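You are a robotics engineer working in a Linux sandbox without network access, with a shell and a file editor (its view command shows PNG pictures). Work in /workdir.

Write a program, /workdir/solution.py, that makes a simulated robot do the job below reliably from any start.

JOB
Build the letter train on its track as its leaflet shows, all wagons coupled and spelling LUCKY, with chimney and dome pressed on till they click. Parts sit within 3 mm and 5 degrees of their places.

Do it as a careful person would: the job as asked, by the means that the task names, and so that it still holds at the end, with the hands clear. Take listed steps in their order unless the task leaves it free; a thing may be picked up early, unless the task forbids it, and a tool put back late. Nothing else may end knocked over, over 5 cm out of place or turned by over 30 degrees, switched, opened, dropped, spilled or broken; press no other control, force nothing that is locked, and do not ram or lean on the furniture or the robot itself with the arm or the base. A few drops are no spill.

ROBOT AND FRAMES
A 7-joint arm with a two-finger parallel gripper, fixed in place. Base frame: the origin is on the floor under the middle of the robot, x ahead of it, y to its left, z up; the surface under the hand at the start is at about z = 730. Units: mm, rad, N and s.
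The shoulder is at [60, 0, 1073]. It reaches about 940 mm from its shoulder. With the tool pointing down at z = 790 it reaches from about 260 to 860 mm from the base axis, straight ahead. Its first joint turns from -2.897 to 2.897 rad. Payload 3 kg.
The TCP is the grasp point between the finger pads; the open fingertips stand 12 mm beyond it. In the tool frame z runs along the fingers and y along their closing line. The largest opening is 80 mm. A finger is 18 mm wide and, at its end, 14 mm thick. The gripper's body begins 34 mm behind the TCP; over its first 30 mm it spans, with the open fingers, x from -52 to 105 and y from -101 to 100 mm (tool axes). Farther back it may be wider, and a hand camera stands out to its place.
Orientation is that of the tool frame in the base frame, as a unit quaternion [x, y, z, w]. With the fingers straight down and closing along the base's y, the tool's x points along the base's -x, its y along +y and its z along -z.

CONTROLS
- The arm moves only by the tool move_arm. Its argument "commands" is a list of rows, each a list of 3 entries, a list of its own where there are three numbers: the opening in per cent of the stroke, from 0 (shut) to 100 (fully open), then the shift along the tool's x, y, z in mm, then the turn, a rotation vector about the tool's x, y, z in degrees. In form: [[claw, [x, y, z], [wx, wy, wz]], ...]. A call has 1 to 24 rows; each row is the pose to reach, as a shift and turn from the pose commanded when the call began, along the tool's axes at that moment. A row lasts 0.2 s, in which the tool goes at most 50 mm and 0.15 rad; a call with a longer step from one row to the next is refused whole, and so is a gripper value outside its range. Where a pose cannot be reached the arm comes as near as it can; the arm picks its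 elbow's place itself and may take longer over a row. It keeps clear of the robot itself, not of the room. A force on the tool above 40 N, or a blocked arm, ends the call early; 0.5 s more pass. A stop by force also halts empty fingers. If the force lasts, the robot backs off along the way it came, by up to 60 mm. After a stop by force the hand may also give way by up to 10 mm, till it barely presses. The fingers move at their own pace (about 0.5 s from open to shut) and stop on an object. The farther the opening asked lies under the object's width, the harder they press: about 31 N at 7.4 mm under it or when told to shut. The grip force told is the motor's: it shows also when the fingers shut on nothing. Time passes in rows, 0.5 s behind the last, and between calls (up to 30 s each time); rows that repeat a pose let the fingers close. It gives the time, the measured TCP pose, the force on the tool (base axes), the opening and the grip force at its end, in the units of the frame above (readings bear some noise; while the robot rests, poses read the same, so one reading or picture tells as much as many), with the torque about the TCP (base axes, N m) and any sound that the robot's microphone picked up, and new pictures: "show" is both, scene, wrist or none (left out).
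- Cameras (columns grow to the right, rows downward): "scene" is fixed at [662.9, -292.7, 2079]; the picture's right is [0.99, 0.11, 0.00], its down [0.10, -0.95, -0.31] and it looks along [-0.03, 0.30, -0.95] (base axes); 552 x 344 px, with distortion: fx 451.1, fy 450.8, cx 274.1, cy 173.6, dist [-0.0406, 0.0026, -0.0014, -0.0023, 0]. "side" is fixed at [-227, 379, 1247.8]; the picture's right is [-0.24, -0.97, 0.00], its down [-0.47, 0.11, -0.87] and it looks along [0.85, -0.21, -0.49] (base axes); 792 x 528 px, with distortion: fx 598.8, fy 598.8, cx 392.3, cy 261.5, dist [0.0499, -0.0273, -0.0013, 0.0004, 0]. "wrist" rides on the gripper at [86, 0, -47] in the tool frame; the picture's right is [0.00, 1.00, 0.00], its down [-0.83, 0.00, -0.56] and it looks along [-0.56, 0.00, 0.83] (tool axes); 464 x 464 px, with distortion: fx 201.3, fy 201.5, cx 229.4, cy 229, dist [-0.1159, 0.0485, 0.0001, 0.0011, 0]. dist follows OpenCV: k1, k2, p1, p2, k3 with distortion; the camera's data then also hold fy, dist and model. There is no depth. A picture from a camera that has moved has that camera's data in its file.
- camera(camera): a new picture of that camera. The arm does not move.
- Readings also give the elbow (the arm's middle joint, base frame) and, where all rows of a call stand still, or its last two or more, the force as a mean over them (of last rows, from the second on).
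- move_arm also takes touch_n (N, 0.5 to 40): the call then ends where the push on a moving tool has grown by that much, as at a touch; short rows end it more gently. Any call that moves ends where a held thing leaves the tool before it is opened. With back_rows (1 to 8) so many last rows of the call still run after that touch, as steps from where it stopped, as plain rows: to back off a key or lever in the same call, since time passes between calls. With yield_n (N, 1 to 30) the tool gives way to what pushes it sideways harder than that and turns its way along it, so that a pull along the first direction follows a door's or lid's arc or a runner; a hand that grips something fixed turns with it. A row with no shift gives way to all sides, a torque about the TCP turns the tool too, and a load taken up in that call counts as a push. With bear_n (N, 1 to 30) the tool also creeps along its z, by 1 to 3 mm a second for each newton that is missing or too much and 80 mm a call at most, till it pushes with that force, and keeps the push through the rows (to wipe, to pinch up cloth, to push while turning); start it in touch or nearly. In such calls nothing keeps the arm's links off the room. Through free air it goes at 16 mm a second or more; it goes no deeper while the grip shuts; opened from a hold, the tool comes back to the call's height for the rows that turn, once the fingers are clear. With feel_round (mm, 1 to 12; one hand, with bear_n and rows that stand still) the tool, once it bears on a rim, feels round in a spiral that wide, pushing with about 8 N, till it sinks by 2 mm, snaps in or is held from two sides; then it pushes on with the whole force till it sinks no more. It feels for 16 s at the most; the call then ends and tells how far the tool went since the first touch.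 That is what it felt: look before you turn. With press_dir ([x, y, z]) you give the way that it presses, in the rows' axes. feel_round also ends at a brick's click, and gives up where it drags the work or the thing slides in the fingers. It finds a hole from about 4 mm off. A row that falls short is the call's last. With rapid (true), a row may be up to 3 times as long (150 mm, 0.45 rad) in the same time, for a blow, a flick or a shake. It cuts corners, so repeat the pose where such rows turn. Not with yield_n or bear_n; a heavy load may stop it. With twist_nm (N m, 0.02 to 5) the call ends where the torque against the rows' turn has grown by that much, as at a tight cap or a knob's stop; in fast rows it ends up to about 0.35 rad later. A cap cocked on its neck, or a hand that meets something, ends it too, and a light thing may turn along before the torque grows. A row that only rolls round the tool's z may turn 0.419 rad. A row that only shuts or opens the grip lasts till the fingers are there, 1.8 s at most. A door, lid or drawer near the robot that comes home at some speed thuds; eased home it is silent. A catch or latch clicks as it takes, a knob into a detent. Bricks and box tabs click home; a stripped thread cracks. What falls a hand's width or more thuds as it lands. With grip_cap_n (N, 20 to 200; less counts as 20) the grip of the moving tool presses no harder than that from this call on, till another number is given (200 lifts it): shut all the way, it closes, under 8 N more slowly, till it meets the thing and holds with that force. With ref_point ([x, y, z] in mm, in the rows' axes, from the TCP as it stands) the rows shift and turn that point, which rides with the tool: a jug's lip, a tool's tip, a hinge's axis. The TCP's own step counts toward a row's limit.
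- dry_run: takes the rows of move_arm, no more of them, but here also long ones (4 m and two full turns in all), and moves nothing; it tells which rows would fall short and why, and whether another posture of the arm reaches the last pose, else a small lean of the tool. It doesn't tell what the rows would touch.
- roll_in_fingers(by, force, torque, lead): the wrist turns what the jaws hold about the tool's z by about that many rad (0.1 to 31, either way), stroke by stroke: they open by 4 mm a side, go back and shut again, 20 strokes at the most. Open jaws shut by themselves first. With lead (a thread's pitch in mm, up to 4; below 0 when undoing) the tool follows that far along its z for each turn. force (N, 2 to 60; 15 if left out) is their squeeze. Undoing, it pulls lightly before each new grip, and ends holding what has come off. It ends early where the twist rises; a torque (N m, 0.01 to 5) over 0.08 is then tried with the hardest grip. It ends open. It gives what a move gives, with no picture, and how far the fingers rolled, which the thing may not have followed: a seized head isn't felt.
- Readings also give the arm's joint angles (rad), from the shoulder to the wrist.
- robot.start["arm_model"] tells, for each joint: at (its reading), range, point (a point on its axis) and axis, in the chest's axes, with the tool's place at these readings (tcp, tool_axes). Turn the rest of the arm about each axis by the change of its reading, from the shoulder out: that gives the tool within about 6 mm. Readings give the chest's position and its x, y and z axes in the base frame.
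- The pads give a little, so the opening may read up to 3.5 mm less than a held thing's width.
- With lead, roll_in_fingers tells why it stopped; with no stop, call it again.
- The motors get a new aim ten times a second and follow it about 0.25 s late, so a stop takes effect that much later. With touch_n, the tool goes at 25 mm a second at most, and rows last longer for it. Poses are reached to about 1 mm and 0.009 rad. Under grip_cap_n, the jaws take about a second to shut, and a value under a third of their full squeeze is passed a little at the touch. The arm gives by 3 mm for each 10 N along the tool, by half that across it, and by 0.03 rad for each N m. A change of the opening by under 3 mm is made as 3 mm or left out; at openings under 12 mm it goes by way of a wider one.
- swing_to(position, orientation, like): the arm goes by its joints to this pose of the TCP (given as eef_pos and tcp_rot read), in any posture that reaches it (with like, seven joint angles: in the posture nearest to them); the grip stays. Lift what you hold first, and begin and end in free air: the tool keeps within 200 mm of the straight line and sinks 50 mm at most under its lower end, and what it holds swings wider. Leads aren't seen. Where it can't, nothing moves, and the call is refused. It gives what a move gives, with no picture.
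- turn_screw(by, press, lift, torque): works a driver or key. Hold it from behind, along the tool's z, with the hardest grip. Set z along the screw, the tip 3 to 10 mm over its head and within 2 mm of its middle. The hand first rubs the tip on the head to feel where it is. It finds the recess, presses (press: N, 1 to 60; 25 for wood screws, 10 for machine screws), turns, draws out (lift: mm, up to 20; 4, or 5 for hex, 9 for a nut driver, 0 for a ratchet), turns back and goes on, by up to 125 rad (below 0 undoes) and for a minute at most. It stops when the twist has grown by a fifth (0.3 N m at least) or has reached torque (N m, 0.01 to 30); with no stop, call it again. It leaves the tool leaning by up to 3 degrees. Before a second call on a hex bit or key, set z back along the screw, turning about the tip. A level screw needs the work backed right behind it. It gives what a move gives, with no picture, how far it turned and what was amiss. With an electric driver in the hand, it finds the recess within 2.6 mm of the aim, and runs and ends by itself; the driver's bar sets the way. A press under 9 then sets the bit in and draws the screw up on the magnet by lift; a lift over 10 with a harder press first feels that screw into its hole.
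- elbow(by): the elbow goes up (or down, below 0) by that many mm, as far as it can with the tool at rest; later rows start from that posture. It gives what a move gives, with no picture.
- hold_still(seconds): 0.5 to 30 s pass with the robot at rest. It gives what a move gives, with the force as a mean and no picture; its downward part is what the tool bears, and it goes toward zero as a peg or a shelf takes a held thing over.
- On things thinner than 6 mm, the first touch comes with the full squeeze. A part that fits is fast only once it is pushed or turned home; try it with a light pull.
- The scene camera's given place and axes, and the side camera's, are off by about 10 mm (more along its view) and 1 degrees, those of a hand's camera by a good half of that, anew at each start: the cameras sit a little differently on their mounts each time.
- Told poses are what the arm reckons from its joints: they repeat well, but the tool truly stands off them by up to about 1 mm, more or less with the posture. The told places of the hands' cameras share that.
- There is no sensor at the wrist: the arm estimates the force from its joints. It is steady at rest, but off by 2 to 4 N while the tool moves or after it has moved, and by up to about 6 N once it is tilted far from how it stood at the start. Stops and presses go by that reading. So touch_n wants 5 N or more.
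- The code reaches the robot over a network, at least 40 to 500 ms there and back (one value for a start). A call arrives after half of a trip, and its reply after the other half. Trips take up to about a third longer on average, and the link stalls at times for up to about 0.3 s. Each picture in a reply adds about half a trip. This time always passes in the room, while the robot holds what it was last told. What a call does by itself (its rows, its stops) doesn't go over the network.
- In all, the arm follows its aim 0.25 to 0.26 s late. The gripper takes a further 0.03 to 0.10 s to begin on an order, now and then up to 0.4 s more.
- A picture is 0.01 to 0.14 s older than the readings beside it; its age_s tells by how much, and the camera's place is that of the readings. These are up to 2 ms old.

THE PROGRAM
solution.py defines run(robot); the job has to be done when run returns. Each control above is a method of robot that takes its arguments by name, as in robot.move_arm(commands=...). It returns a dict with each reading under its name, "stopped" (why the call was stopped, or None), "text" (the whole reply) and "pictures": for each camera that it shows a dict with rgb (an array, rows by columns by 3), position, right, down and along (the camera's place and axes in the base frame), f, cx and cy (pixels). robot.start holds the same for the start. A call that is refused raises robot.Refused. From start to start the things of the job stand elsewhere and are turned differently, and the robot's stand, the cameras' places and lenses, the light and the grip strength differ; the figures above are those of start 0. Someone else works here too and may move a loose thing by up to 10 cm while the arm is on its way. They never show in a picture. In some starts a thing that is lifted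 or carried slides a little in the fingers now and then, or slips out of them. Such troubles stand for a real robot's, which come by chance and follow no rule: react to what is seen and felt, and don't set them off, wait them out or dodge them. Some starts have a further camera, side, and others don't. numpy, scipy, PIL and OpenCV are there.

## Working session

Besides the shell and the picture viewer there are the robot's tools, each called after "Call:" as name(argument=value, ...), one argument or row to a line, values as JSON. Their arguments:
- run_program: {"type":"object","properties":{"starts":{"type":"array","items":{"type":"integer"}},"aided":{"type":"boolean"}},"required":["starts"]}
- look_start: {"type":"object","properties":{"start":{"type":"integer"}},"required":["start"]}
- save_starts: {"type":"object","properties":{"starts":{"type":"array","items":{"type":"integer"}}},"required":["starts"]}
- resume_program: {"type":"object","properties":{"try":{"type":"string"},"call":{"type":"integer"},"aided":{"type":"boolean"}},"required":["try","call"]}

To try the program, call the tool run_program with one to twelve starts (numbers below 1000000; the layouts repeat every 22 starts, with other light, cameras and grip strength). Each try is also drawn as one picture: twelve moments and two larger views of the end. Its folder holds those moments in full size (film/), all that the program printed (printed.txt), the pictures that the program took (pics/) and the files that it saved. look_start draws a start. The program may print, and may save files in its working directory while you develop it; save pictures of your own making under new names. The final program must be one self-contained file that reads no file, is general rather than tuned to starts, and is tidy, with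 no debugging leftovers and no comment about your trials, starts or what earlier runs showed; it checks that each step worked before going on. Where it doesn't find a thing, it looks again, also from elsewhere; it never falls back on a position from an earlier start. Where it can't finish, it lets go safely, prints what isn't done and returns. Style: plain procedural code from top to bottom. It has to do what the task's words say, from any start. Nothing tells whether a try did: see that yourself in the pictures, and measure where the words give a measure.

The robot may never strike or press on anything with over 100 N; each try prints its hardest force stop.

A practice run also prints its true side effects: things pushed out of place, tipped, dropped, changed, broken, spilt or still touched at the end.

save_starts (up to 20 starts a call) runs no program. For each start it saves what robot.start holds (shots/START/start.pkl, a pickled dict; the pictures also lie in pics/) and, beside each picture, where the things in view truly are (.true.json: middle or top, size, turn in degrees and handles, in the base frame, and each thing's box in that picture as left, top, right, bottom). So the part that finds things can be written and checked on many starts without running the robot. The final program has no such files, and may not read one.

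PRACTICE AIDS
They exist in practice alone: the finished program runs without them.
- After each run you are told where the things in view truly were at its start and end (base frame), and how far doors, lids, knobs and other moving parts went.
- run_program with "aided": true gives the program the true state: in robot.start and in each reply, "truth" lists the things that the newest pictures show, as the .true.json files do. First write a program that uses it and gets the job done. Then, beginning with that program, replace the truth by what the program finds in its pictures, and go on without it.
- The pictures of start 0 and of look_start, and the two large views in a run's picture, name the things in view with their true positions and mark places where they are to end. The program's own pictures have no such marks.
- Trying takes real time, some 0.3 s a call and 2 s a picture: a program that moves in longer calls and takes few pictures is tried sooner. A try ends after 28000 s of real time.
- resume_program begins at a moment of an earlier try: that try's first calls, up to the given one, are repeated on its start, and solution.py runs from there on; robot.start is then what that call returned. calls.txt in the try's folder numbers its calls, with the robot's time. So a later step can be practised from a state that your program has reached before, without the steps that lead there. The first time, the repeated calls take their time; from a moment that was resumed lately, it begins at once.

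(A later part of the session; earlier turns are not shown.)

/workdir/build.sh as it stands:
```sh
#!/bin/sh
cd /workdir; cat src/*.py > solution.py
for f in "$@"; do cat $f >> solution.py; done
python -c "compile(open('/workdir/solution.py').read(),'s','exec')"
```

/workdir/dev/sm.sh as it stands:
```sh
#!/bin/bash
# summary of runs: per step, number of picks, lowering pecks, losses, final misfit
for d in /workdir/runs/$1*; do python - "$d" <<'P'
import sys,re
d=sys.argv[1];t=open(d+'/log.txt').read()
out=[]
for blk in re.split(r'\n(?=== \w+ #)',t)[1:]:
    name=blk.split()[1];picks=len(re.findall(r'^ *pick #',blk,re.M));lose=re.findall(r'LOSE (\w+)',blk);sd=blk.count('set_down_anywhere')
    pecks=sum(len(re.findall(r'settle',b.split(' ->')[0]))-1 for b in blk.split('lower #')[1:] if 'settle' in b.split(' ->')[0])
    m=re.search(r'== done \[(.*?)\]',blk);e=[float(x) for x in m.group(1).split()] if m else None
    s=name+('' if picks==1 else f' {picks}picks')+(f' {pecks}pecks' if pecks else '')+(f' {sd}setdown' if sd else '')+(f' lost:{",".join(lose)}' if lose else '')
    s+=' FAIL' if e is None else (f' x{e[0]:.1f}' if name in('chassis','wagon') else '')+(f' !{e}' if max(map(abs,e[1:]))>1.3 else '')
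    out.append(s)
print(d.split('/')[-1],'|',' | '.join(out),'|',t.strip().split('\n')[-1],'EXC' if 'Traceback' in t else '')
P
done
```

```bash
cd /workdir; ./build.sh dev/z_dev.py; cat dev/z_dev.py; diff <(cat dev/sol_031.py) solution.py
```

```text
# ================================================================ development logging
import time as _time, pickle as _pickle, traceback as _tb
_LOG = open('log.txt', 'w', buffering=1); _D = Bag(depth=0, pics=0, calls=0, cell=None, shots=[], t0=_time.time())
np.set_printoptions(suppress=True, linewidth=200, precision=2)
def _log(*a): print('  ' * _D.depth + ' '.join(str(x) for x in a), file=_LOG)
def _fit(f): return 'None' if f is None else f'm{f.merit:.0f} p{f.paint:.2f} s{f.shown:.2f} e{f.edges:.2f}'
def _d(a, b):
    u = untwist(inverse(a) @ b); return f'{u[:3].round(2)} {np.degrees(u[3:]).round(1)}'
class _Robot:
    def __init__(s, r): s.r = r; s.start = r.start; s.Refused = r.Refused
    def __getattr__(s, name):
        def call(**k):
            _D.calls += 1; r = getattr(s.r, name)(**k)
            if name == 'camera': _D.pics += 1; return r
            extra = [l for l in r['text'].split('\n') if l and not l.startswith(('t:','eef_pos','tcp_rot','contact_force','ft_torque','width','finger_force','joint','elbow','chest','mean force','stopped','joints allow','stops so far','truth'))]
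            f = np.array(r['contact_force'])
            if r['stopped'] or extra or 'touch_n' in k or name != 'move_arm' or length(f) > 6:
                _log(f"#{_D.calls} t{r['t']:.0f} {name} z{r['eef_pos'][2]} F{f} w{r['width']}", (r['stopped'] or '')[:60], ' | '.join(extra)[:200])
            return r
        return call
def _save(cell):
    _pickle.dump(dict(things=[(t.name, t.pose) for t in cell.things], mount=cell.mount, white=cell.white, bench=cell.bench, lens=cell.lens), open('cell.pkl', 'wb'))
def _wrap(name, before=None, after=None, indent=True):
    f = globals()[name]
    def g(*a, **k):
        memo = before(*a, **k) if before else None
        _D.depth += indent
        try: r = f(*a, **k)
        finally: _D.depth -= indent
        if after: after(r, memo, *a, **k)
        return r
    globals()[name] = g
def _shot(r, m, cell):
    _D.shots.append(dict(n=_D.pics, call=_D.calls, told=r.told, width=r.width, mount=cell.mount, tool=cell.tool, held=cell.held and cell.held.name,
        things=[(getattr(t, 'name', None), t.pose) for t in cell.things]))
_wrap('take_view', None, _shot, 0)
_wrap('refit', lambda c, t, *a: t.pose, lambda r, m, c, t, v, *a: None if _D.quiet else _log('refit', t.name, f'pic{_D.pics}x{len(v)}', _fit(r), '' if r is None else _d(m, r.pose)), 0)
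_D.quiet = False
_wrap('take_stock', lambda *a: setattr(_D, 'quiet', True), lambda *a: setattr(_D, 'quiet', False), 0)
_wrap('lose', lambda t: _log('LOSE', t.name), None, 0)
_wrap('search', None, lambda r, m, c, t, *a: _log('search', t.name, _fit(r), '' if r is None else (apply(r.pose, t.model.middle).round(), r.pose[2, :3].round(2))), 0)
_wrap('examine', lambda c, p, *a: _log('examine', p.name, f'#{_D.calls}') or p.pose, lambda r, m, c, p, *a: _log(' ->', bool(r), *((middle_of(p).round(1), 'up', p.pose[2, :3].round(2), _d(m, p.pose)) if r else ())))
_lean = lambda t: int(np.degrees(np.arccos(np.clip(-t[2, 2], -1, 1))))
_wrap('plan_move', lambda *a: _time.time(), lambda r, m, c, p, *a: _log('plan', p.name, None if r is None else f'cost {r.cost:.1f} y{r.grip.poses[0,:3,1].round()} z{r.grip.poses[0,:3,2].round(2)} at{r.grip.poses[0,:3,3].round(1)} w{r.grip.widths[0]:.1f} o{r.pick.openings:.0f} tw{r.pick.twists:.0f} lean {_lean(r.pick.tools)} q{r.pick.joints} places {len(r.places)}', f'{_time.time()-m:.1f}s'), 0)
_wrap('choose_place', None, lambda r, m, c, p, plan, g, *a: _log('place', None if r is None else f'{r.base.name} {r.offset[:3,3].round()} up{r.offset[2,:3].round(1)} lean {_lean(r.base.pose@r.offset@g.poses[0])} q{r.joints}'), 0)
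_wrap('grasp', lambda c, p, *a: _log('pick', f'#{_D.calls}'), lambda r, m, c, p, plan: _log(' ->', r, 'width', c.width, 'for', plan.grip.widths[0].round(1)))
_wrap('see_in_hand', lambda c, v: c.in_hand, lambda r, m, c, v: _log('in hand', r, _d(inverse(m), inverse(c.in_hand))))
_wrap('lower_onto', lambda c, p: _log('lower', f'#{_D.calls}'), lambda r, m, c, p: _log(' ->', r, _d(aim_at(p), c.held.pose) if c.held else 'empty'))
_wrap('settle', lambda *a: _D.calls, lambda r, m, c, g, p, w, *a: _log(f'settle {_D.calls-m}', (apply(c.tool, p) - apply(g, p)).round(2), gap(c.tool, g)[1].round(2)), 0)
_wrap('travel', None, lambda r, m, c, g, q: None if r and np.abs(c.joints - q).max() < .8 else _log('travel', r, np.round(gap(c.tool, g), 1), 'q', q, 'now', c.joints), 0)
_wrap('fit_part', lambda c, p: _log(f"== {p.name} #{_D.calls} t{c.reply['t']:.0f} real {_time.time()-_D.t0:.0f}"), lambda r, m, c, p: (_log('== done ' + _d(p.seat.base.pose @ p.seat.offset, p.pose) if r else '== FAILED'), _truth(c, 0)))
_wrap('follow_vehicle', lambda c, v, w: (v.pose, _time.time()), lambda r, m, c, v, w: _log(f'rolled {v.name} by {(inverse(m[0]) @ v.pose)[0, 3]:.1f} to {roll_of(v):.1f} {_time.time()-m[1]:.1f}s'), 0)
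_wrap('draw_up', lambda c: (c.held, c.held.pose), lambda r, m, c: m[0].pose is not None and _log('drawn', *[(inverse(home_of(m[0])) @ p)[0, 3].round(1) for p in (m[1], m[0].pose)]), 0)
_NAMES = {'display track':'track','engine chassis':'chassis','engine boiler':'boiler','engine cab':'cab','cab roof':'roof','train wagon':'wagon','red letter':'L','orange letter':'U','yellow letter':'C','green letter':'K','purple letter':'Y','engine chimney':'chimney'}
def _truth(c, full):
    if 'truth' not in _D.robot.start: return
    T = []
    for cam in ('scene', 'side') if full else ('scene',):
        try: t = _D.robot.r.camera(camera=cam)['truth']; _D.calls += 1
        except Exception: continue
        T += [x for x in (t['things'] if isinstance(t, dict) else t) if x['centre'] not in [y['centre'] for y in T]]
    tr = named(c, 'track')[0]; pose = tr.pose.copy(); out = []
    for t in T:
        if t['name'] == 'display track': e = apply(inverse(pose), t['centre']) - tr.model.middle * Z; pose = pose @ frame(e * (1, 1, 0)); out.append(f'track est {-e[:2].round(1)}')
    for p in parts_of(c):
        if p.seated and (full or vehicle_of(p) is p):
            home = pose @ inverse(tr.pose) @ home_of(p); near = [t for t in T if _NAMES.get(t['name']) == p.name and length(t['centre'] - apply(home, p.model.middle)) < 30]
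            if near:
                e = apply(inverse(home), near[0]['centre']) - p.model.middle
                out.append(f"{p.name} {e.round(1)} t{near[0]['tilt']}" if full else f'{e[0]:.1f}({roll_of(p):.1f})')
    _log('TRUE' if full else 'true', ' | '.join(out))
_wrap('survey', None, lambda r, m, c: (_log('mount', _d(np.eye(4), c.mount), 'white', c.white, [(t.name, _d(c.bench, t.pose)) for t in c.things[:4] if t.pose is not None]), r and _save(c)))
for _n in ('press_home', 'set_down_anywhere', 'look_for', 'let_go', 'put_aside', 'review', 'move_track', 'push_track', 'drag_end', 'find_track', 'true_up'):
    _wrap(_n, (lambda n: lambda *a: _log(n, f'#{_D.calls}'))(_n), lambda r, *a: r is not None and _log(' ->', r))
_wrap('blockers', None, lambda r, *a: _log('blockers', [t.name for t in r]), 0)
_wrap('needed_shift', None, lambda r, *a: _log('needed shift', r), 0)
_wrap('find_track', lambda c, t: t.pose, lambda r, m, c, t: _log('track moved', _d(m, t.pose), 'at', _d(c.bench, t.pose)), 0)
_wrap('push_track', lambda c, t, s: _log('shift', s), None, 0)
_wrap('drag_end', lambda c, t, e, b: _log('drag', e, round(b, 1)), None, 0)
_wrap('review', None, lambda r, m, c, t, steps: (_log('REVIEW', ' | '.join(f'{p.name} {"" if p.seated else "NO "}' + ('' if p.pose is None or p.seat.base.pose is None else str(untwist(inverse(p.seat.base.pose @ p.seat.offset) @ p.pose)[:3].round(1))) for p in steps)), _truth(c, 0)), 0)
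_wrap('set_up', None, lambda r, *a: setattr(_D, 'cell', r), 0)
_run = run
def run(robot):
    _D.robot = _Robot(robot)
    try: _run(_D.robot); _truth(_D.cell, 1)
    except Exception:
        _log(_tb.format_exc()); print(_tb.format_exc()[-400:])
    _pickle.dump(_D.shots, open('shots.pkl', 'wb'))
    _log(f"END t{_D.cell.reply['t']:.0f} real {_time.time()-_D.t0:.0f} cpu {_time.process_time():.0f} rss {__import__('resource').getrusage(0).ru_maxrss>>10}")

def _restore(robot, folder, call):
    st = _pickle.load(open(folder + '/cell.pkl', 'rb')); sh = [x for x in _pickle.load(open(folder + '/shots.pkl', 'rb')) if x['call'] <= call + 1][-1]
    if 'wrist' not in robot.start['pictures']: robot.start['pictures'] = robot.camera(camera='wrist')['pictures']
    cell = set_up(robot); cell.mount, cell.white, cell.bench = sh['mount'], st['white'], st['bench']; cell.opening = 80
    for t, (n, p) in zip(cell.things, sh['things']): t.pose = p
    return cell
1447c1447
<     costs[index] += 4 * failures_near(cell, tools[index])
---
>     costs[index] += 4 * failures_near(cell, tools[index]) + .04 * length(joints[index] - cell.joints)
1715,1716c1715,1719
< def see_place(cell, place, view):
<     """Corrects the poses of what a part is to sit on and couple to. False if one of them isn't there."""
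---
> def see_place(cell, place, view, missed):
>     """Corrects the poses of what a part is to sit on and couple to. False if one of them isn't there.
> 
>     A base of which little shows is believed to be where it was, until the part has missed it.
>     """
1727c1730
<         elif fit.shown > .15 or guide is not place.base or not guide.seat:
---
>         elif fit.shown > (.05 if missed else .15) or guide is not place.base or not guide.seat:
1743c1746
<     for along, aside in ((0, 0), (0, 0), (1.4, 0), (-1.4, 0), (0, 1.2), (0, -1.2), (2.8, 0), (-2.8, 0)):
---
>     for missed, (along, aside) in enumerate(((0, 0), (0, 0), (1.4, 0), (-1.4, 0), (0, 1.2), (0, -1.2), (2.8, 0), (-2.8, 0))):
1747c1750
<         if not see_place(cell, place, view):
---
>         if not see_place(cell, place, view, missed):
1755c1758
<         if part.pose[2, 3] - goal[2, 3] < (2 if place.entry else 4):
---
>         if part.pose[2, 3] - goal[2, 3] < (4 if not place.entry or missed and part.model.tenon else 2):
2051,2052c2054,2056
<     """A part that sits stands as upright as its base, whatever lean the pictures give it."""
<     middle, swing = middle_of(part), rotation_of(np.cross(part.pose[:3, 2], part.seat.base.pose[:3, 2]))
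---
>     """A part that sits is as upright and as high as its seat, whatever lean and height the pictures give it."""
>     middle, seat = middle_of(part), part.seat.base.pose @ part.seat.offset
>     swing = rotation_of(np.cross(part.pose[:3, 2], seat[:3, 2]))
2053a2058
>     part.pose[2, 3] = seat[2, 3]
```

Call:
run_program(
  starts=[376,377,380,382,385,387,388,390,391,392,393,394],
)

```text
start 376: the program ran to its end; ended at 1672 s after 814 calls; force stops 0; side effects: none; picture: runs/032_start376/film.png
truly, at the start (base frame, mm): display track middle [651.0, 381.0, 753.0], turned -47.0 degrees; engine chassis middle [296.0, 432.0, 761.0], turned -65.0 degrees; engine boiler middle [280.0, 569.0, 765.0], turned -48.0 degrees; engine cab middle [349.0, 494.0, 768.0], turned -48.0 degrees; cab roof middle [510.0, 331.0, 740.0], turned -46.0 degrees; train wagon middle [491.0, 134.0, 761.0], turned 77.0 degrees; red letter middle [696.0, 113.0, 768.0], turned -45.0 degrees; train wagon middle [579.0, 101.0, 761.0], turned 45.0 degrees; orange letter middle [864.0, 84.0, 761.0], turned 35.0 degrees; train wagon middle [632.0, 48.0, 761.0], turned 45.0 degrees; yellow letter middle [843.0, -92.0, 738.0], turned 4.0 degrees; train wagon middle [713.0, -51.0, 761.0], turned -136.0 degrees; green letter middle [597.0, 211.0, 768.0], turned -45.0 degrees; train wagon middle [761.0, -106.0, 752.0], turned -149.0 degrees; purple letter middle [647.0, 162.0, 768.0], turned -45.0 degrees; engine chimney middle [319.0, 275.0, 739.0], turned -180.0 degrees
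truly, at the end (base frame, mm): display track middle [651.0, 381.0, 753.0], turned -47.0 degrees; engine chassis middle [534.0, 509.0, 762.0], turned -48.0 degrees; engine boiler middle [515.0, 530.0, 794.0], turned -48.0 degrees; engine cab middle [550.0, 491.0, 797.0], turned -48.0 degrees; cab roof middle [550.0, 491.0, 830.0], turned -48.0 degrees; train wagon middle [744.0, 281.0, 762.0], turned -48.0 degrees; red letter middle [595.0, 443.0, 797.0], turned -48.0 degrees; train wagon middle [693.0, 335.0, 762.0], turned -47.0 degrees; orange letter middle [644.0, 389.0, 797.0], turned 132.0 degrees; train wagon middle [644.0, 390.0, 762.0], turned -48.0 degrees; yellow letter middle [694.0, 334.0, 797.0], turned -47.0 degrees; train wagon middle [594.0, 443.0, 762.0], turned -47.0 degrees; green letter middle [745.0, 281.0, 797.0], turned -47.0 degrees; train wagon middle [794.0, 226.0, 762.0], turned -47.0 degrees; purple letter middle [795.0, 225.0, 797.0], turned -47.0 degrees; engine chimney middle [504.0, 542.0, 829.0], turned -125.0 degrees
The train is built.

start 377: the program ran to its end; ended at 1500 s after 715 calls; force stops 0; side effects: none; picture: runs/032_start377/film.png
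truly, at the start (base frame, mm): display track middle [336.0, 676.0, 753.0], turned 0.0 degrees; engine chassis middle [4.0, 425.0, 761.0], turned -151.0 degrees; engine boiler middle [-39.0, 531.0, 765.0], turned 4.0 degrees; engine cab middle [63.0, 539.0, 768.0], turned 4.0 degrees; cab roof middle [152.0, 546.0, 749.0], turned 4.0 degrees; train wagon middle [289.0, 447.0, 752.0], turned 98.0 degrees; red letter middle [485.0, 545.0, 768.0], turned 0.0 degrees; train wagon middle [410.0, 454.0, 761.0], turned 90.0 degrees; orange letter middle [721.0, 606.0, 761.0], turned 133.0 degrees; train wagon middle [492.0, 400.0, 754.0], turned -85.0 degrees; yellow letter middle [555.0, 545.0, 768.0], turned 0.0 degrees; train wagon middle [653.0, 603.0, 754.0], turned 103.0 degrees; green letter middle [345.0, 545.0, 768.0], turned 0.0 degrees; train wagon middle [667.0, 426.0, 761.0], turned 28.0 degrees; purple letter middle [415.0, 545.0, 768.0], turned 0.0 degrees; engine chimney middle [112.0, 419.0, 756.0], turned 126.0 degrees
truly, at the end (base frame, mm): display track middle [335.0, 675.0, 753.0], turned 0.0 degrees; engine chassis middle [161.0, 677.0, 762.0], turned 0.0 degrees; engine boiler middle [133.0, 677.0, 794.0], turned 0.0 degrees; engine cab middle [185.0, 677.0, 797.0], turned 0.0 degrees; cab roof middle [185.0, 677.0, 830.0], turned 0.0 degrees; train wagon middle [471.0, 675.0, 762.0], turned 0.0 degrees; red letter middle [251.0, 676.0, 797.0], turned -1.0 degrees; train wagon middle [324.0, 675.0, 762.0], turned 0.0 degrees; orange letter middle [325.0, 676.0, 797.0], turned -180.0 degrees; train wagon middle [398.0, 676.0, 762.0], turned 0.0 degrees; yellow letter middle [399.0, 676.0, 797.0], turned 0.0 degrees; train wagon middle [545.0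, 675.0, 762.0], turned 0.0 degrees; green letter middle [472.0, 676.0, 797.0], turned 0.0 degrees; train wagon middle [250.0, 676.0, 762.0], turned -1.0 degrees; purple letter middle [546.0, 676.0, 797.0], turned -180.0 degrees; engine chimney middle [116.0, 677.0, 829.0], turned 150.0 degrees
The train is built.

start 380: the program ran to its end; ended at 1659 s after 689 calls; force stops 0; side effects: none; picture: runs/032_start380/film.png
truly, at the start (base frame, mm): display track middle [598.0, 538.0, 753.0], turned -44.0 degrees; engine chassis middle [242.0, 545.0, 761.0], turned 165.0 degrees; engine boiler middle [315.0, 590.0, 765.0], turned -40.0 degrees; engine cab middle [393.0, 526.0, 768.0], turned -40.0 degrees; cab roof middle [497.0, 375.0, 742.0], turned 165.0 degrees; train wagon middle [472.0, 220.0, 753.0], turned -95.0 degrees; red letter middle [693.0, 219.0, 768.0], turned -45.0 degrees; train wagon middle [575.0, 208.0, 761.0], turned 45.0 degrees; orange letter middle [865.0, 181.0, 761.0], turned -56.0 degrees; train wagon middle [628.0, 155.0, 761.0], turned 45.0 degrees; yellow letter middle [742.0, 170.0, 768.0], turned -45.0 degrees; train wagon middle [681.0, 102.0, 761.0], turned 45.0 degrees; green letter middle [594.0, 318.0, 768.0], turned -45.0 degrees; train wagon middle [791.0, 32.0, 752.0], turned -112.0 degrees; purple letter middle [727.0, 297.0, 738.0], turned 155.0 degrees; engine chimney middle [361.0, 385.0, 756.0], turned -158.0 degrees
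truly, at the end (base frame, mm): display track middle [598.0, 538.0, 753.0], turned -44.0 degrees; engine chassis middle [473.0, 659.0, 762.0], turned -44.0 degrees; engine boiler middle [453.0, 679.0, 794.0], turned -44.0 degrees; engine cab middle [490.0, 643.0, 797.0], turned -44.0 degrees; cab roof middle [490.0, 643.0, 830.0], turned -44.0 degrees; train wagon middle [696.0, 444.0, 762.0], turned -44.0 degrees; red letter middle [538.0, 596.0, 797.0], turned -43.0 degrees; train wagon middle [643.0, 494.0, 762.0], turned -43.0 degrees; orange letter middle [591.0, 545.0, 797.0], turned -44.0 degrees; train wagon middle [590.0, 546.0, 762.0], turned -44.0 degrees; yellow letter middle [644.0, 494.0, 797.0], turned -44.0 degrees; train wagon middle [537.0, 597.0, 762.0], turned -44.0 degrees; green letter middle [697.0, 443.0, 797.0], turned -44.0 degrees; train wagon middle [750.0, 392.0, 762.0], turned -44.0 degrees; purple letter middle [751.0, 391.0, 797.0], turned 136.0 degrees; engine chimney middle [441.0, 691.0, 829.0], turned -162.0 degrees
The train is built.

start 382: the program ran to its end; ended at 1975 s after 866 calls; force stops 0; side effects: none; picture: runs/032_start382/film.png
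truly, at the start (base frame, mm): display track middle [427.0, 741.0, 753.0], turned -176.0 degrees; engine chassis middle [-28.0, 474.0, 761.0], turned -96.0 degrees; engine boiler middle [-71.0, 588.0, 765.0], turned -4.0 degrees; engine cab middle [30.0, 580.0, 768.0], turned -4.0 degrees; cab roof middle [120.0, 574.0, 749.0], turned -4.0 degrees; train wagon middle [272.0, 469.0, 752.0], turned -88.0 degrees; red letter middle [464.0, 563.0, 768.0], turned 1.0 degrees; train wagon middle [391.0, 471.0, 761.0], turned 91.0 degrees; orange letter middle [696.0, 439.0, 761.0], turned -151.0 degrees; train wagon middle [472.0, 495.0, 761.0], turned 79.0 degrees; yellow letter middle [534.0, 564.0, 768.0], turned 1.0 degrees; train wagon middle [566.0, 465.0, 761.0], turned 25.0 degrees; green letter middle [371.0, 639.0, 761.0], turned 12.0 degrees; train wagon middle [701.0, 522.0, 744.0], turned 133.0 degrees; purple letter middle [394.0, 562.0, 768.0], turned 1.0 degrees; engine chimney middle [136.0, 458.0, 756.0], turned 120.0 degrees
truly, at the end (base frame, mm): display track middle [428.0, 739.0, 753.0], turned -177.0 degrees; engine chassis middle [599.0, 750.0, 762.0], turned -176.0 degrees; engine boiler middle [627.0, 751.0, 794.0], turned -176.0 degrees; engine cab middle [574.0, 748.0, 797.0], turned 4.0 degrees; cab roof middle [574.0, 748.0, 830.0], turned 4.0 degrees; train wagon middle [291.0, 731.0, 762.0], turned -177.0 degrees; red letter middle [509.0, 744.0, 797.0], turned -177.0 degrees; train wagon middle [438.0, 740.0, 762.0], turned -177.0 degrees; orange letter middle [437.0, 740.0, 797.0], turned 3.0 degrees; train wagon middle [511.0, 744.0, 762.0], turned -177.0 degrees; yellow letter middle [363.0, 736.0, 797.0], turned -176.0 degrees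; train wagon middle [364.0, 736.0, 762.0], turned -176.0 degrees; green letter middle [289.0, 731.0, 797.0], turned -177.0 degrees; train wagon middle [218.0, 727.0, 762.0], turned -176.0 degrees; purple letter middle [217.0, 727.0, 797.0], turned 4.0 degrees; engine chimney middle [643.0, 753.0, 829.0], turned -27.0 degrees
Not done: boiler

start 385: the program ran to its end; ended at 1814 s after 877 calls; force stops 0; side effects: none; picture: runs/032_start385/film.png
truly, at the start (base frame, mm): display track middle [726.0, 428.0, 753.0], turned -42.0 degrees; engine chassis middle [432.0, 444.0, 761.0], turned 125.0 degrees; engine boiler middle [425.0, 562.0, 765.0], turned -45.0 degrees; engine cab middle [497.0, 490.0, 768.0], turned -45.0 degrees; cab roof middle [579.0, 318.0, 742.0], turned 78.0 degrees; train wagon middle [630.0, 243.0, 761.0], turned 72.0 degrees; red letter middle [799.0, 184.0, 768.0], turned -45.0 degrees; train wagon middle [657.0, 146.0, 761.0], turned -143.0 degrees; orange letter middle [857.0, -74.0, 761.0], turned -130.0 degrees; train wagon middle [734.0, 119.0, 761.0], turned 45.0 degrees; yellow letter middle [849.0, 134.0, 768.0], turned -45.0 degrees; train wagon middle [948.0, 121.0, 751.0], turned -117.0 degrees; green letter middle [700.0, 283.0, 768.0], turned -45.0 degrees; train wagon middle [757.0, 18.0, 753.0], turned 148.0 degrees; purple letter middle [750.0, 233.0, 768.0], turned -45.0 degrees; engine chimney middle [358.0, 389.0, 739.0], turned -129.0 degrees
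truly, at the end (base frame, mm): display track middle [720.0, 426.0, 753.0], turned -44.0 degrees; engine chassis middle [594.0, 545.0, 762.0], turned -43.0 degrees; engine boiler middle [573.0, 565.0, 794.0], turned -43.0 degrees; engine cab middle [612.0, 529.0, 797.0], turned 137.0 degrees; cab roof middle [612.0, 530.0, 830.0], turned -43.0 degrees; train wagon middle [711.0, 435.0, 762.0], turned -44.0 degrees; red letter middle [659.0, 485.0, 797.0], turned -43.0 degrees; train wagon middle [658.0, 485.0, 762.0], turned -43.0 degrees; orange letter middle [712.0, 434.0, 797.0], turned -44.0 degrees; train wagon middle [765.0, 383.0, 762.0], turned -44.0 degrees; yellow letter middle [766.0, 383.0, 797.0], turned -44.0 degrees; train wagon middle [872.0, 281.0, 762.0], turned -44.0 degrees; green letter middle [820.0, 331.0, 797.0], turned -42.0 degrees; train wagon middle [819.0, 332.0, 762.0], turned -43.0 degrees; purple letter middle [873.0, 281.0, 797.0], turned 136.0 degrees; engine chimney middle [561.0, 577.0, 829.0], turned 15.0 degrees
The train is built.

start 387: the program ran to its end; ended at 2190 s after 967 calls; force stops 0; side effects: none; picture: runs/032_start387/film.png
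truly, at the start (base frame, mm): display track middle [744.0, 358.0, 753.0], turned -43.0 degrees; engine chassis middle [383.0, 369.0, 761.0], turned 43.0 degrees; engine boiler middle [425.0, 485.0, 765.0], turned -42.0 degrees; engine cab middle [501.0, 417.0, 768.0], turned -42.0 degrees; cab roof middle [568.0, 358.0, 749.0], turned -42.0 degrees; train wagon middle [584.0, 159.0, 761.0], turned -9.0 degrees; red letter middle [799.0, 113.0, 768.0], turned -45.0 degrees; train wagon middle [681.0, 102.0, 761.0], turned 45.0 degrees; orange letter middle [898.0, 14.0, 768.0], turned -45.0 degrees; train wagon middle [734.0, 49.0, 761.0], turned 45.0 degrees; yellow letter middle [949.0, 93.0, 761.0], turned -77.0 degrees; train wagon middle [798.0, -93.0, 752.0], turned 136.0 degrees; green letter middle [700.0, 212.0, 768.0], turned -45.0 degrees; train wagon middle [932.0, -73.0, 744.0], turned 26.0 degrees; purple letter middle [762.0, 254.0, 749.0], turned -43.0 degrees; engine chimney middle [456.0, 543.0, 744.0], turned 89.0 degrees
truly, at the end (base frame, mm): display track middle [743.0, 359.0, 753.0], turned -43.0 degrees; engine chassis middle [616.0, 478.0, 762.0], turned -44.0 degrees; engine boiler middle [595.0, 497.0, 794.0], turned -44.0 degrees; engine cab middle [633.0, 461.0, 797.0], turned -44.0 degrees; cab roof middle [633.0, 461.0, 830.0], turned -44.0 degrees; train wagon middle [681.0, 416.0, 762.0], turned -43.0 degrees; red letter middle [682.0, 415.0, 797.0], turned -43.0 degrees; train wagon middle [789.0, 315.0, 762.0], turned -43.0 degrees; orange letter middle [736.0, 366.0, 797.0], turned 137.0 degrees; train wagon middle [735.0, 367.0, 762.0], turned -43.0 degrees; yellow letter middle [790.0, 315.0, 797.0], turned -43.0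 degrees; train wagon middle [843.0, 266.0, 762.0], turned -43.0 degrees; green letter middle [843.0, 265.0, 797.0], turned -43.0 degrees; train wagon middle [897.0, 215.0, 762.0], turned -43.0 degrees; purple letter middle [898.0, 215.0, 797.0], turned -43.0 degrees; engine chimney middle [583.0, 509.0, 829.0], turned 136.0 degrees
The train is built.

start 388: the program ran to its end; ended at 1363 s after 646 calls; force stops 0; side effects: none; picture: runs/032_start388/film.png
truly, at the start (base frame, mm): display track middle [618.0, 410.0, 753.0], turned -44.0 degrees; engine chassis middle [270.0, 379.0, 761.0], turned -166.0 degrees; engine boiler middle [318.0, 505.0, 765.0], turned -39.0 degrees; engine cab middle [397.0, 442.0, 768.0], turned -39.0 degrees; cab roof middle [468.0, 386.0, 749.0], turned -39.0 degrees; train wagon middle [497.0, 183.0, 761.0], turned -89.0 degrees; red letter middle [698.0, 150.0, 768.0], turned -45.0 degrees; train wagon middle [580.0, 139.0, 761.0], turned 45.0 degrees; orange letter middle [917.0, 51.0, 761.0], turned -19.0 degrees; train wagon middle [633.0, 86.0, 761.0], turned 45.0 degrees; yellow letter middle [815.0, 149.0, 761.0], turned 159.0 degrees; train wagon middle [861.0, 2.0, 745.0], turned -39.0 degrees; green letter middle [600.0, 249.0, 768.0], turned -45.0 degrees; train wagon middle [662.0, -28.0, 752.0], turned 128.0 degrees; purple letter middle [649.0, 200.0, 768.0], turned -45.0 degrees; engine chimney middle [336.0, 275.0, 739.0], turned -159.0 degrees
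truly, at the end (base frame, mm): display track middle [618.0, 410.0, 753.0], turned -44.0 degrees; engine chassis middle [492.0, 531.0, 762.0], turned -44.0 degrees; engine boiler middle [471.0, 550.0, 794.0], turned -43.0 degrees; engine cab middle [509.0, 514.0, 797.0], turned -44.0 degrees; cab roof middle [509.0, 514.0, 830.0], turned -44.0 degrees; train wagon middle [557.0, 469.0, 762.0], turned -44.0 degrees; red letter middle [558.0, 468.0, 797.0], turned -44.0 degrees; train wagon middle [664.0, 367.0, 762.0], turned -44.0 degrees; orange letter middle [612.0, 417.0, 797.0], turned 136.0 degrees; train wagon middle [611.0, 418.0, 762.0], turned -44.0 degrees; yellow letter middle [665.0, 365.0, 797.0], turned -44.0 degrees; train wagon middle [772.0, 264.0, 762.0], turned -44.0 degrees; green letter middle [719.0, 314.0, 797.0], turned -43.0 degrees; train wagon middle [718.0, 315.0, 762.0], turned -43.0 degrees; purple letter middle [773.0, 263.0, 797.0], turned -44.0 degrees; engine chimney middle [459.0, 561.0, 829.0], turned -38.0 degrees
The train is built.

start 390: the program ran to its end; ended at 1573 s after 730 calls; force stops 0; side effects: none; picture: runs/032_start390/film.png
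truly, at the start (base frame, mm): display track middle [628.0, 575.0, 753.0], turned -42.0 degrees; engine chassis middle [272.0, 494.0, 752.0], turned -38.0 degrees; engine boiler middle [359.0, 623.0, 765.0], turned -45.0 degrees; engine cab middle [431.0, 552.0, 768.0], turned -45.0 degrees; cab roof middle [539.0, 430.0, 744.0], turned 148.0 degrees; train wagon middle [534.0, 299.0, 761.0], turned -157.0 degrees; red letter middle [802.0, 326.0, 738.0], turned -39.0 degrees; train wagon middle [611.0, 243.0, 761.0], turned 45.0 degrees; orange letter middle [867.0, 89.0, 761.0], turned -89.0 degrees; train wagon middle [664.0, 190.0, 761.0], turned 45.0 degrees; yellow letter middle [895.0, 202.0, 761.0], turned -56.0 degrees; train wagon middle [717.0, 137.0, 761.0], turned 45.0 degrees; green letter middle [629.0, 354.0, 768.0], turned -45.0 degrees; train wagon middle [742.0, 19.0, 752.0], turned -99.0 degrees; purple letter middle [679.0, 304.0, 768.0], turned -45.0 degrees; engine chimney middle [435.0, 429.0, 756.0], turned 81.0 degrees
truly, at the end (base frame, mm): display track middle [600.0, 547.0, 753.0], turned -42.0 degrees; engine chassis middle [472.0, 663.0, 762.0], turned -42.0 degrees; engine boiler middle [451.0, 682.0, 794.0], turned -42.0 degrees; engine cab middle [490.0, 647.0, 797.0], turned -42.0 degrees; cab roof middle [490.0, 646.0, 830.0], turned -42.0 degrees; train wagon middle [538.0, 604.0, 762.0], turned -43.0 degrees; red letter middle [539.0, 603.0, 797.0], turned -43.0 degrees; train wagon middle [702.0, 455.0, 762.0], turned -42.0 degrees; orange letter middle [594.0, 554.0, 797.0], turned -42.0 degrees; train wagon middle [647.0, 505.0, 762.0], turned -43.0 degrees; yellow letter middle [648.0, 504.0, 797.0], turned -42.0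 degrees; train wagon middle [593.0, 555.0, 762.0], turned -42.0 degrees; green letter middle [703.0, 454.0, 797.0], turned -42.0 degrees; train wagon middle [758.0, 405.0, 762.0], turned -42.0 degrees; purple letter middle [759.0, 404.0, 797.0], turned 138.0 degrees; engine chimney middle [439.0, 693.0, 829.0], turned -158.0 degrees
The train is built.

start 391: the program ran to its end; ended at 1789 s after 853 calls; force stops 0; side effects: none; picture: runs/032_start391/film.png
truly, at the start (base frame, mm): display track middle [312.0, 742.0, 753.0], turned 180.0 degrees; engine chassis middle [-5.0, 492.0, 761.0], turned 61.0 degrees; engine boiler middle [-93.0, 604.0, 765.0], turned 0.0 degrees; engine cab middle [8.0, 604.0, 768.0], turned 0.0 degrees; cab roof middle [98.0, 603.0, 749.0], turned 0.0 degrees; train wagon middle [250.0, 478.0, 761.0], turned -133.0 degrees; red letter middle [435.0, 595.0, 768.0], turned 0.0 degrees; train wagon middle [360.0, 504.0, 761.0], turned 90.0 degrees; orange letter middle [663.0, 472.0, 761.0], turned -76.0 degrees; train wagon middle [435.0, 504.0, 761.0], turned 90.0 degrees; yellow letter middle [665.0, 641.0, 761.0], turned -42.0 degrees; train wagon middle [510.0, 504.0, 761.0], turned 90.0 degrees; green letter middle [295.0, 595.0, 768.0], turned 0.0 degrees; train wagon middle [577.0, 537.0, 761.0], turned 80.0 degrees; purple letter middle [365.0, 595.0, 768.0], turned 0.0 degrees; engine chimney middle [124.0, 486.0, 756.0], turned -143.0 degrees
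truly, at the end (base frame, mm): display track middle [308.0, 738.0, 753.0], turned 179.0 degrees; engine chassis middle [481.0, 735.0, 762.0], turned 179.0 degrees; engine boiler middle [509.0, 735.0, 794.0], turned 179.0 degrees; engine cab middle [457.0, 736.0, 797.0], turned -1.0 degrees; cab roof middle [457.0, 736.0, 830.0], turned -1.0 degrees; train wagon middle [393.0, 737.0, 762.0], turned 179.0 degrees; red letter middle [392.0, 737.0, 797.0], turned 179.0 degrees; train wagon middle [96.0, 742.0, 762.0], turned 179.0 degrees; orange letter middle [317.0, 738.0, 797.0], turned -180.0 degrees; train wagon middle [171.0, 741.0, 762.0], turned 179.0 degrees; yellow letter middle [243.0, 739.0, 797.0], turned 178.0 degrees; train wagon middle [244.0, 739.0, 762.0], turned 178.0 degrees; green letter middle [169.0, 741.0, 797.0], turned 179.0 degrees; train wagon middle [319.0, 738.0, 762.0], turned -180.0 degrees; purple letter middle [95.0, 742.0, 797.0], turned 179.0 degrees; engine chimney middle [526.0, 735.0, 829.0], turned -82.0 degrees
The train is built.

start 392: the program ran to its end; ended at 1452 s after 709 calls; force stops 0; side effects: none; picture: runs/032_start392/film.png
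truly, at the start (base frame, mm): display track middle [651.0, 443.0, 753.0], turned -46.0 degrees; engine chassis middle [301.0, 429.0, 761.0], turned 66.0 degrees; engine boiler middle [302.0, 670.0, 746.0], turned -158.0 degrees; engine cab middle [431.0, 481.0, 768.0], turned -45.0 degrees; cab roof middle [580.0, 373.0, 740.0], turned 32.0 degrees; train wagon middle [555.0, 252.0, 761.0], turned -90.0 degrees; red letter middle [804.0, 209.0, 753.0], turned -37.0 degrees; train wagon middle [595.0, 161.0, 761.0], turned -141.0 degrees; orange letter middle [940.0, 100.0, 761.0], turned -50.0 degrees; train wagon middle [664.0, 119.0, 761.0], turned 45.0 degrees; yellow letter middle [879.0, 140.0, 761.0], turned -88.0 degrees; train wagon middle [717.0, 66.0, 761.0], turned 45.0 degrees; green letter middle [629.0, 283.0, 768.0], turned -45.0 degrees; train wagon middle [811.0, -17.0, 753.0], turned -84.0 degrees; purple letter middle [679.0, 233.0, 768.0], turned -45.0 degrees; engine chimney middle [314.0, 549.0, 756.0], turned 130.0 degrees
truly, at the end (base frame, mm): display track middle [651.0, 444.0, 753.0], turned -46.0 degrees; engine chassis middle [531.0, 568.0, 762.0], turned -46.0 degrees; engine boiler middle [511.0, 588.0, 794.0], turned -45.0 degrees; engine cab middle [547.0, 551.0, 797.0], turned -45.0 degrees; cab roof middle [548.0, 551.0, 830.0], turned 135.0 degrees; train wagon middle [747.0, 346.0, 762.0], turned -45.0 degrees; red letter middle [593.0, 504.0, 797.0], turned -46.0 degrees; train wagon middle [592.0, 505.0, 762.0], turned -46.0 degrees; orange letter middle [645.0, 451.0, 797.0], turned -46.0 degrees; train wagon middle [695.0, 398.0, 762.0], turned -47.0 degrees; yellow letter middle [696.0, 397.0, 797.0], turned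 -46.0 degrees; train wagon middle [644.0, 452.0, 762.0], turned -46.0 degrees; green letter middle [748.0, 345.0, 797.0], turned -45.0 degrees; train wagon middle [799.0, 292.0, 762.0], turned -46.0 degrees; purple letter middle [800.0, 291.0, 797.0], turned -46.0 degrees; engine chimney middle [500.0, 600.0, 829.0], turned 128.0 degrees
The train is built.

start 393: the program ran to its end; ended at 1485 s after 681 calls; force stops 0; side effects: none; picture: runs/032_start393/film.png
truly, at the start (base frame, mm): display track middle [530.0, 363.0, 753.0], turned -46.0 degrees; engine chassis middle [109.0, 405.0, 761.0], turned 161.0 degrees; engine boiler middle [226.0, 488.0, 765.0], turned -53.0 degrees; engine cab middle [288.0, 407.0, 768.0], turned -53.0 degrees; cab roof middle [410.0, 288.0, 743.0], turned -116.0 degrees; train wagon middle [370.0, 167.0, 752.0], turned 51.0 degrees; red letter middle [599.0, 118.0, 768.0], turned -46.0 degrees; train wagon middle [481.0, 109.0, 761.0], turned 44.0 degrees; orange letter middle [780.0, -33.0, 761.0], turned 39.0 degrees; train wagon middle [532.0, 55.0, 761.0], turned 44.0 degrees; yellow letter middle [816.0, 49.0, 738.0], turned -58.0 degrees; train wagon middle [587.0, 13.0, 761.0], turned -145.0 degrees; green letter middle [502.0, 220.0, 768.0], turned -46.0 degrees; train wagon middle [638.0, -111.0, 752.0], turned -143.0 degrees; purple letter middle [550.0, 169.0, 768.0], turned -46.0 degrees; engine chimney middle [234.0, 389.0, 756.0], turned 103.0 degrees
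truly, at the end (base frame, mm): display track middle [530.0, 363.0, 753.0], turned -46.0 degrees; engine chassis middle [410.0, 489.0, 762.0], turned -46.0 degrees; engine boiler middle [390.0, 509.0, 794.0], turned -46.0 degrees; engine cab middle [427.0, 471.0, 797.0], turned -46.0 degrees; cab roof middle [427.0, 471.0, 830.0], turned -46.0 degrees; train wagon middle [676.0, 211.0, 762.0], turned -46.0 degrees; red letter middle [471.0, 424.0, 797.0], turned -46.0 degrees; train wagon middle [575.0, 317.0, 762.0], turned -46.0 degrees; orange letter middle [524.0, 370.0, 797.0], turned 134.0 degrees; train wagon middle [523.0, 371.0, 762.0], turned -46.0 degrees; yellow letter middle [576.0, 316.0, 797.0], turned -46.0 degrees; train wagon middle [471.0, 425.0, 762.0], turned -46.0 degrees; green letter middle [626.0, 264.0, 797.0], turned -46.0 degrees; train wagon middle [625.0, 264.0, 762.0], turned -46.0 degrees; purple letter middle [678.0, 210.0, 797.0], turned -46.0 degrees; engine chimney middle [379.0, 521.0, 829.0], turned 93.0 degrees
The train is built.

start 394: the program ran to its end; ended at 1480 s after 766 calls; force stops 0; side effects: none; picture: runs/032_start394/film.png
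truly, at the start (base frame, mm): display track middle [624.0, 337.0, 753.0], turned -46.0 degrees; engine chassis middle [126.0, 405.0, 752.0], turned 140.0 degrees; engine boiler middle [268.0, 482.0, 765.0], turned -42.0 degrees; engine cab middle [344.0, 414.0, 768.0], turned -42.0 degrees; cab roof middle [457.0, 247.0, 740.0], turned 54.0 degrees; train wagon middle [436.0, 116.0, 752.0], turned 155.0 degrees; red letter middle [658.0, 113.0, 768.0], turned -45.0 degrees; train wagon middle [540.0, 102.0, 761.0], turned 45.0 degrees; orange letter middle [711.0, -116.0, 761.0], turned 44.0 degrees; train wagon middle [596.0, 21.0, 761.0], turned -105.0 degrees; yellow letter middle [707.0, 64.0, 768.0], turned -45.0 degrees; train wagon middle [830.0, 58.0, 744.0], turned -92.0 degrees; green letter middle [559.0, 212.0, 768.0], turned -45.0 degrees; train wagon middle [680.0, -53.0, 761.0], turned -161.0 degrees; purple letter middle [650.0, 223.0, 750.0], turned 135.0 degrees; engine chimney middle [293.0, 379.0, 756.0], turned 25.0 degrees
truly, at the end (base frame, mm): display track middle [623.0, 337.0, 753.0], turned -46.0 degrees; engine chassis middle [503.0, 463.0, 762.0], turned -46.0 degrees; engine boiler middle [484.0, 483.0, 794.0], turned -45.0 degrees; engine cab middle [520.0, 445.0, 797.0], turned -46.0 degrees; cab roof middle [521.0, 446.0, 830.0], turned 134.0 degrees; train wagon middle [719.0, 238.0, 762.0], turned -46.0 degrees; red letter middle [566.0, 397.0, 797.0], turned -47.0 degrees; train wagon middle [616.0, 344.0, 762.0], turned -47.0 degrees; orange letter middle [617.0, 343.0, 797.0], turned 133.0 degrees; train wagon middle [565.0, 398.0, 762.0], turned -47.0 degrees; yellow letter middle [668.0, 290.0, 797.0], turned -47.0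 degrees; train wagon middle [770.0, 185.0, 762.0], turned -46.0 degrees; green letter middle [720.0, 237.0, 797.0], turned -46.0 degrees; train wagon middle [667.0, 291.0, 762.0], turned -47.0 degrees; purple letter middle [771.0, 184.0, 797.0], turned 135.0 degrees; engine chimney middle [472.0, 495.0, 829.0], turned -147.0 degrees
The train is built.
```

```bash
cd /workdir; cp solution.py dev/sol_032.py; dev/sm.sh 032 | cut -c1-330 | head -120; grep -n "REVIEW\|== \|true_up" runs/032_start382/log.txt | tail -40 | cut -c1-400
```

```text
032_start376 | chassis x0.5 | wagon x1.3 | wagon x-1.0 | wagon x-0.8 | wagon 2picks lost:wagon x-0.7 | wagon x0.4 | boiler 3picks lost:boiler | cab | roof | chimney 1pecks | dome | L | U | C 3picks | K | Y 2picks | END t1671 real 2095 cpu 248 rss 360 
032_start377 | chassis x-0.0 | wagon x0.2 | wagon x-0.9 | wagon x0.5 | wagon x-0.6 | wagon 2picks x0.2 | boiler | cab | roof | chimney | dome | L | U | C | K | Y | END t1500 real 1986 cpu 230 rss 362 
032_start380 | chassis x-0.2 | wagon x-0.5 | wagon x-0.5 | wagon x-1.1 | wagon x0.1 | wagon 2picks x-0.3 | boiler | cab | roof | chimney | dome | L | U | C | K | Y 2picks | END t1659 real 2021 cpu 196 rss 361 
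032_start382 | chassis x0.3 | wagon x-0.0 | wagon x-0.8 | wagon 1pecks x-0.5 | wagon x-0.7 | wagon 2picks x-0.7 | boiler | cab | roof | chimney | dome | L | U | C | K | Y 4picks | END t1974 real 2472 cpu 282 rss 365 
032_start385 | chassis x-0.8 | wagon x-0.1 | wagon x0.2 | wagon x-0.6 | wagon x-0.5 | wagon 3picks 1setdown x1.1 | boiler | cab | roof | chimney 2picks | dome | L 1pecks | U | C | K | Y 2picks | END t1814 real 2286 cpu 268 rss 361 
032_start387 | chassis x0.3 | wagon x-0.2 | wagon x0.0 | wagon 2picks lost:wagon x-0.7 | wagon x-0.8 | wagon 4picks lost:wagon x-0.2 | boiler | cab | roof | chimney | dome | L | U | C 1pecks | K | Y 2picks | END t2190 real 2566 cpu 286 rss 365 
032_start388 | chassis x-0.6 | wagon x0.4 | wagon x0.4 | wagon x-0.0 | wagon x-0.5 | wagon 3pecks x-0.2 | boiler | cab | roof | chimney | dome | L | U | C | K | Y | END t1363 real 1784 cpu 191 rss 361 
032_start390 | chassis x0.2 | wagon x1.0 | wagon x0.4 | wagon x-0.7 | wagon x-0.3 | wagon x0.8 | boiler | cab | roof | chimney | dome | L 2picks | U | C | K | Y | END t1573 real 1942 cpu 194 rss 365 
032_start391 | chassis x0.3 | wagon 1pecks x0.3 | wagon x-0.3 | wagon x-0.4 | wagon x0.2 | wagon x0.4 | boiler | cab | roof | chimney | dome | L | U | C 2picks | K | Y 3picks | END t1789 real 2266 cpu 251 rss 367 
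032_start392 | chassis x0.4 | wagon x0.8 | wagon x0.0 | wagon x-0.5 | wagon x-0.4 | wagon x0.4 | boiler 2picks | cab | roof | chimney | dome 3picks | L | U | C | K | Y | END t1452 real 1876 cpu 213 rss 361 
032_start393 | chassis x0.1 | wagon 1pecks x0.7 | wagon x-0.1 | wagon x0.3 | wagon x-0.1 | wagon x-0.3 | boiler | cab | roof | chimney | dome | L | U | C 3picks | K | Y | END t1485 real 1903 cpu 210 rss 362 
032_start394 | chassis x-0.8 | wagon 4pecks x1.3 | wagon x-0.6 | wagon 4pecks x0.4 | wagon x0.0 | wagon x0.9 | boiler | cab | roof | chimney | dome 3picks | L | U | C | K | Y 2picks | END t1480 real 2054 cpu 244 rss 368 
63:== done [ 0.27 -0.55 -0.  ] [-0.   0.  -0.2]
64:== wagon #91 t238 real 600
95:== done [-0.02 -0.47  0.  ] [ 0.   0.  -0.2]
96:== wagon #122 t304 real 673
127:== done [-0.81 -0.86 -0.  ] [ 0.   0.  -0.2]
128:== wagon #156 t375 real 753
166:== done [-0.54 -0.74 -0.  ] [ 0.  -0.  -0.1]
167:== wagon #196 t464 real 848
200:== done [-0.74 -0.82 -0.  ] [-0.   0.   0.2]
201:== wagon #231 t537 real 920
255:== done [-0.73  0.87 -0.  ] [ 0.   0.  -0.1]
256:== boiler #290 t659 real 1053
287:== done [-0.37  0.27 -0.  ] [-0.   0.  -0.2]
288:== cab #322 t735 real 1140
320:== done [-0.64  0.16 -0.01] [   0.     0.  -179.8]
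321:== roof #354 t813 real 1220
352:== done [ 0.23 -0.22 -0.  ] [-0.   0.   0.6]
353:== chimney #389 t887 real 1290
399:== done [-0.03 -0.26 -0.  ] [  0.    0.  -47.9]
400:== dome #442 t1011 real 1420
444:== done [ 0.36  0.09 -0.  ] [ 0.  0. -2.]
445:== L #494 t1120 real 1542
477:== done [ 0.17  0.29 -0.  ] [-0.  -0.  -0.1]
478:== U #533 t1209 real 1643
513:== done [ 0.01 -0.06 -0.  ] [ 0.  0. -0.]
514:== C #567 t1286 real 1728
545:== done [-0.12 -0.4  -0.  ] [ 0. -0. -0.]
546:== K #604 t1370 real 1818
579:== done [ 0.01 -0.21 -0.  ] [ 0. -0. -0.]
580:== Y #636 t1444 real 1899
612:== done [ 0.29 -0.34 -0.  ] [0.  0.  0.1]
637:REVIEW chassis [-0.3  0.1 -0. ] | wagon [-0.3  0.1 -0. ] | wagon [-0.9 -0.5 -0. ] | wagon [-0.2 -0.8 -0. ] | wagon [-0.3  0.  -0. ] | wagon [-0.1  1.   0. ] | boiler [ 0.4 -0.7  0. ] | cab [0.2 0.1 0. ] | roof [0.2 0.1 0. ] | chimney [-0.3 -0.3  0.3] | dome [0.  0.  0.2] | L [0.3 0.1 0. ] | U [ 0.1 -0.   0. ] | C [-0.  -0.2 -0. ] | K [-0.  0. -0.] | Y [-0.2 -0.5 -0. ]
638:true_up #693
679:REVIEW chassis [ 3.1  0.4 -0. ] | wagon [ 1.9  0.3 -0. ] | wagon [ 0.8 -0.2 -0. ] | wagon [ 1.3 -0.5 -0. ] | wagon [ 2.3  0.  -0. ] | wagon [ 3.2  0.3 -0. ] | boiler [ 1.6  0.4 -0. ] | cab [ 0.3 -0.  -0. ] | roof [ 0.1 -0.7 -0. ] | chimney [-1.8 -0.4  0. ] | dome [-1.8 -1.   0. ] | L [ 0.3 -0.1 -0. ] | U [ 0.4 -0.4 -0. ] | C [ 0.3 -0.4 -0. ] | K [ 0.3 -0.4 -0. ] | Y [ 0.  -0.3 -0. ]
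680:true_up #737
716:REVIEW chassis [ 3.2  0.4 -0. ] | wagon [ 2.   0.3 -0. ] | wagon [ 1.  -0.2 -0. ] | wagon [ 0.7 -0.6 -0. ] | wagon [ 1.7  0.1 -0. ] | wagon [ 2.7  0.4 -0. ] | boiler [ 1.4  0.2 -0. ] | cab [ 0.3 -0.  -0. ] | roof [ 0.1 -0.7 -0. ] | chimney [-1.6 -0.1  0. ] | dome [-1.6 -0.7  0. ] | L [ 0.3 -0.1 -0. ] | U [ 0.4 -0.4 -0. ] | C [-0.2 -0.2  0. ] | K [ 0.4 -0.5 -0. ] | Y [ 0.  -0.3 -0. ]
717:true_up #771
755:REVIEW chassis [ 2.4  0.1 -0. ] | wagon [ 1.6  0.3 -0. ] | wagon [ 0.8 -0.3 -0. ] | wagon [ 0.8 -0.6 -0. ] | wagon [ 1.6  0.  -0. ] | wagon [ 2.5  0.5 -0. ] | boiler [ 0.1 -2.9  0.1] | cab [ 0.4  0.1 -0. ] | roof [ 0.2 -0.4 -0. ] | chimney [-0.5 -1.7 -0.3] | dome [-0.5 -1.6  0. ] | L [ 0.3 -0.  -0. ] | U [-0.  -0.3  0. ] | C [-0.3 -0.1  0. ] | K [ 0.5 -0.3 -0. ] | Y [ 0.1 -0.3  0. ]
756:true_up #818
794:REVIEW chassis [2.9 0.5 0. ] | wagon [1.5 0.5 0. ] | wagon [ 0.6 -0.1  0. ] | wagon [ 0.7 -0.5  0. ] | wagon [ 0.2 -0.2 -0. ] | wagon [-0.8 -0.4 -0. ] | boiler [ 3.  -0.   2.4] | cab [ 0.2 -0.1  0. ] | roof [ 0.  -0.8 -0. ] | chimney [-3.7 -5.  -2.9] | dome [-3.7 -5.  -2.8] | L [ 0.3 -0.1  0. ] | U [ 0.  -0.4 -0. ] | C [-0.3 -0.2 -0. ] | K [ 0.3 -0.2  0. ] | Y [-0.2 -0.2 -0. ]
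```

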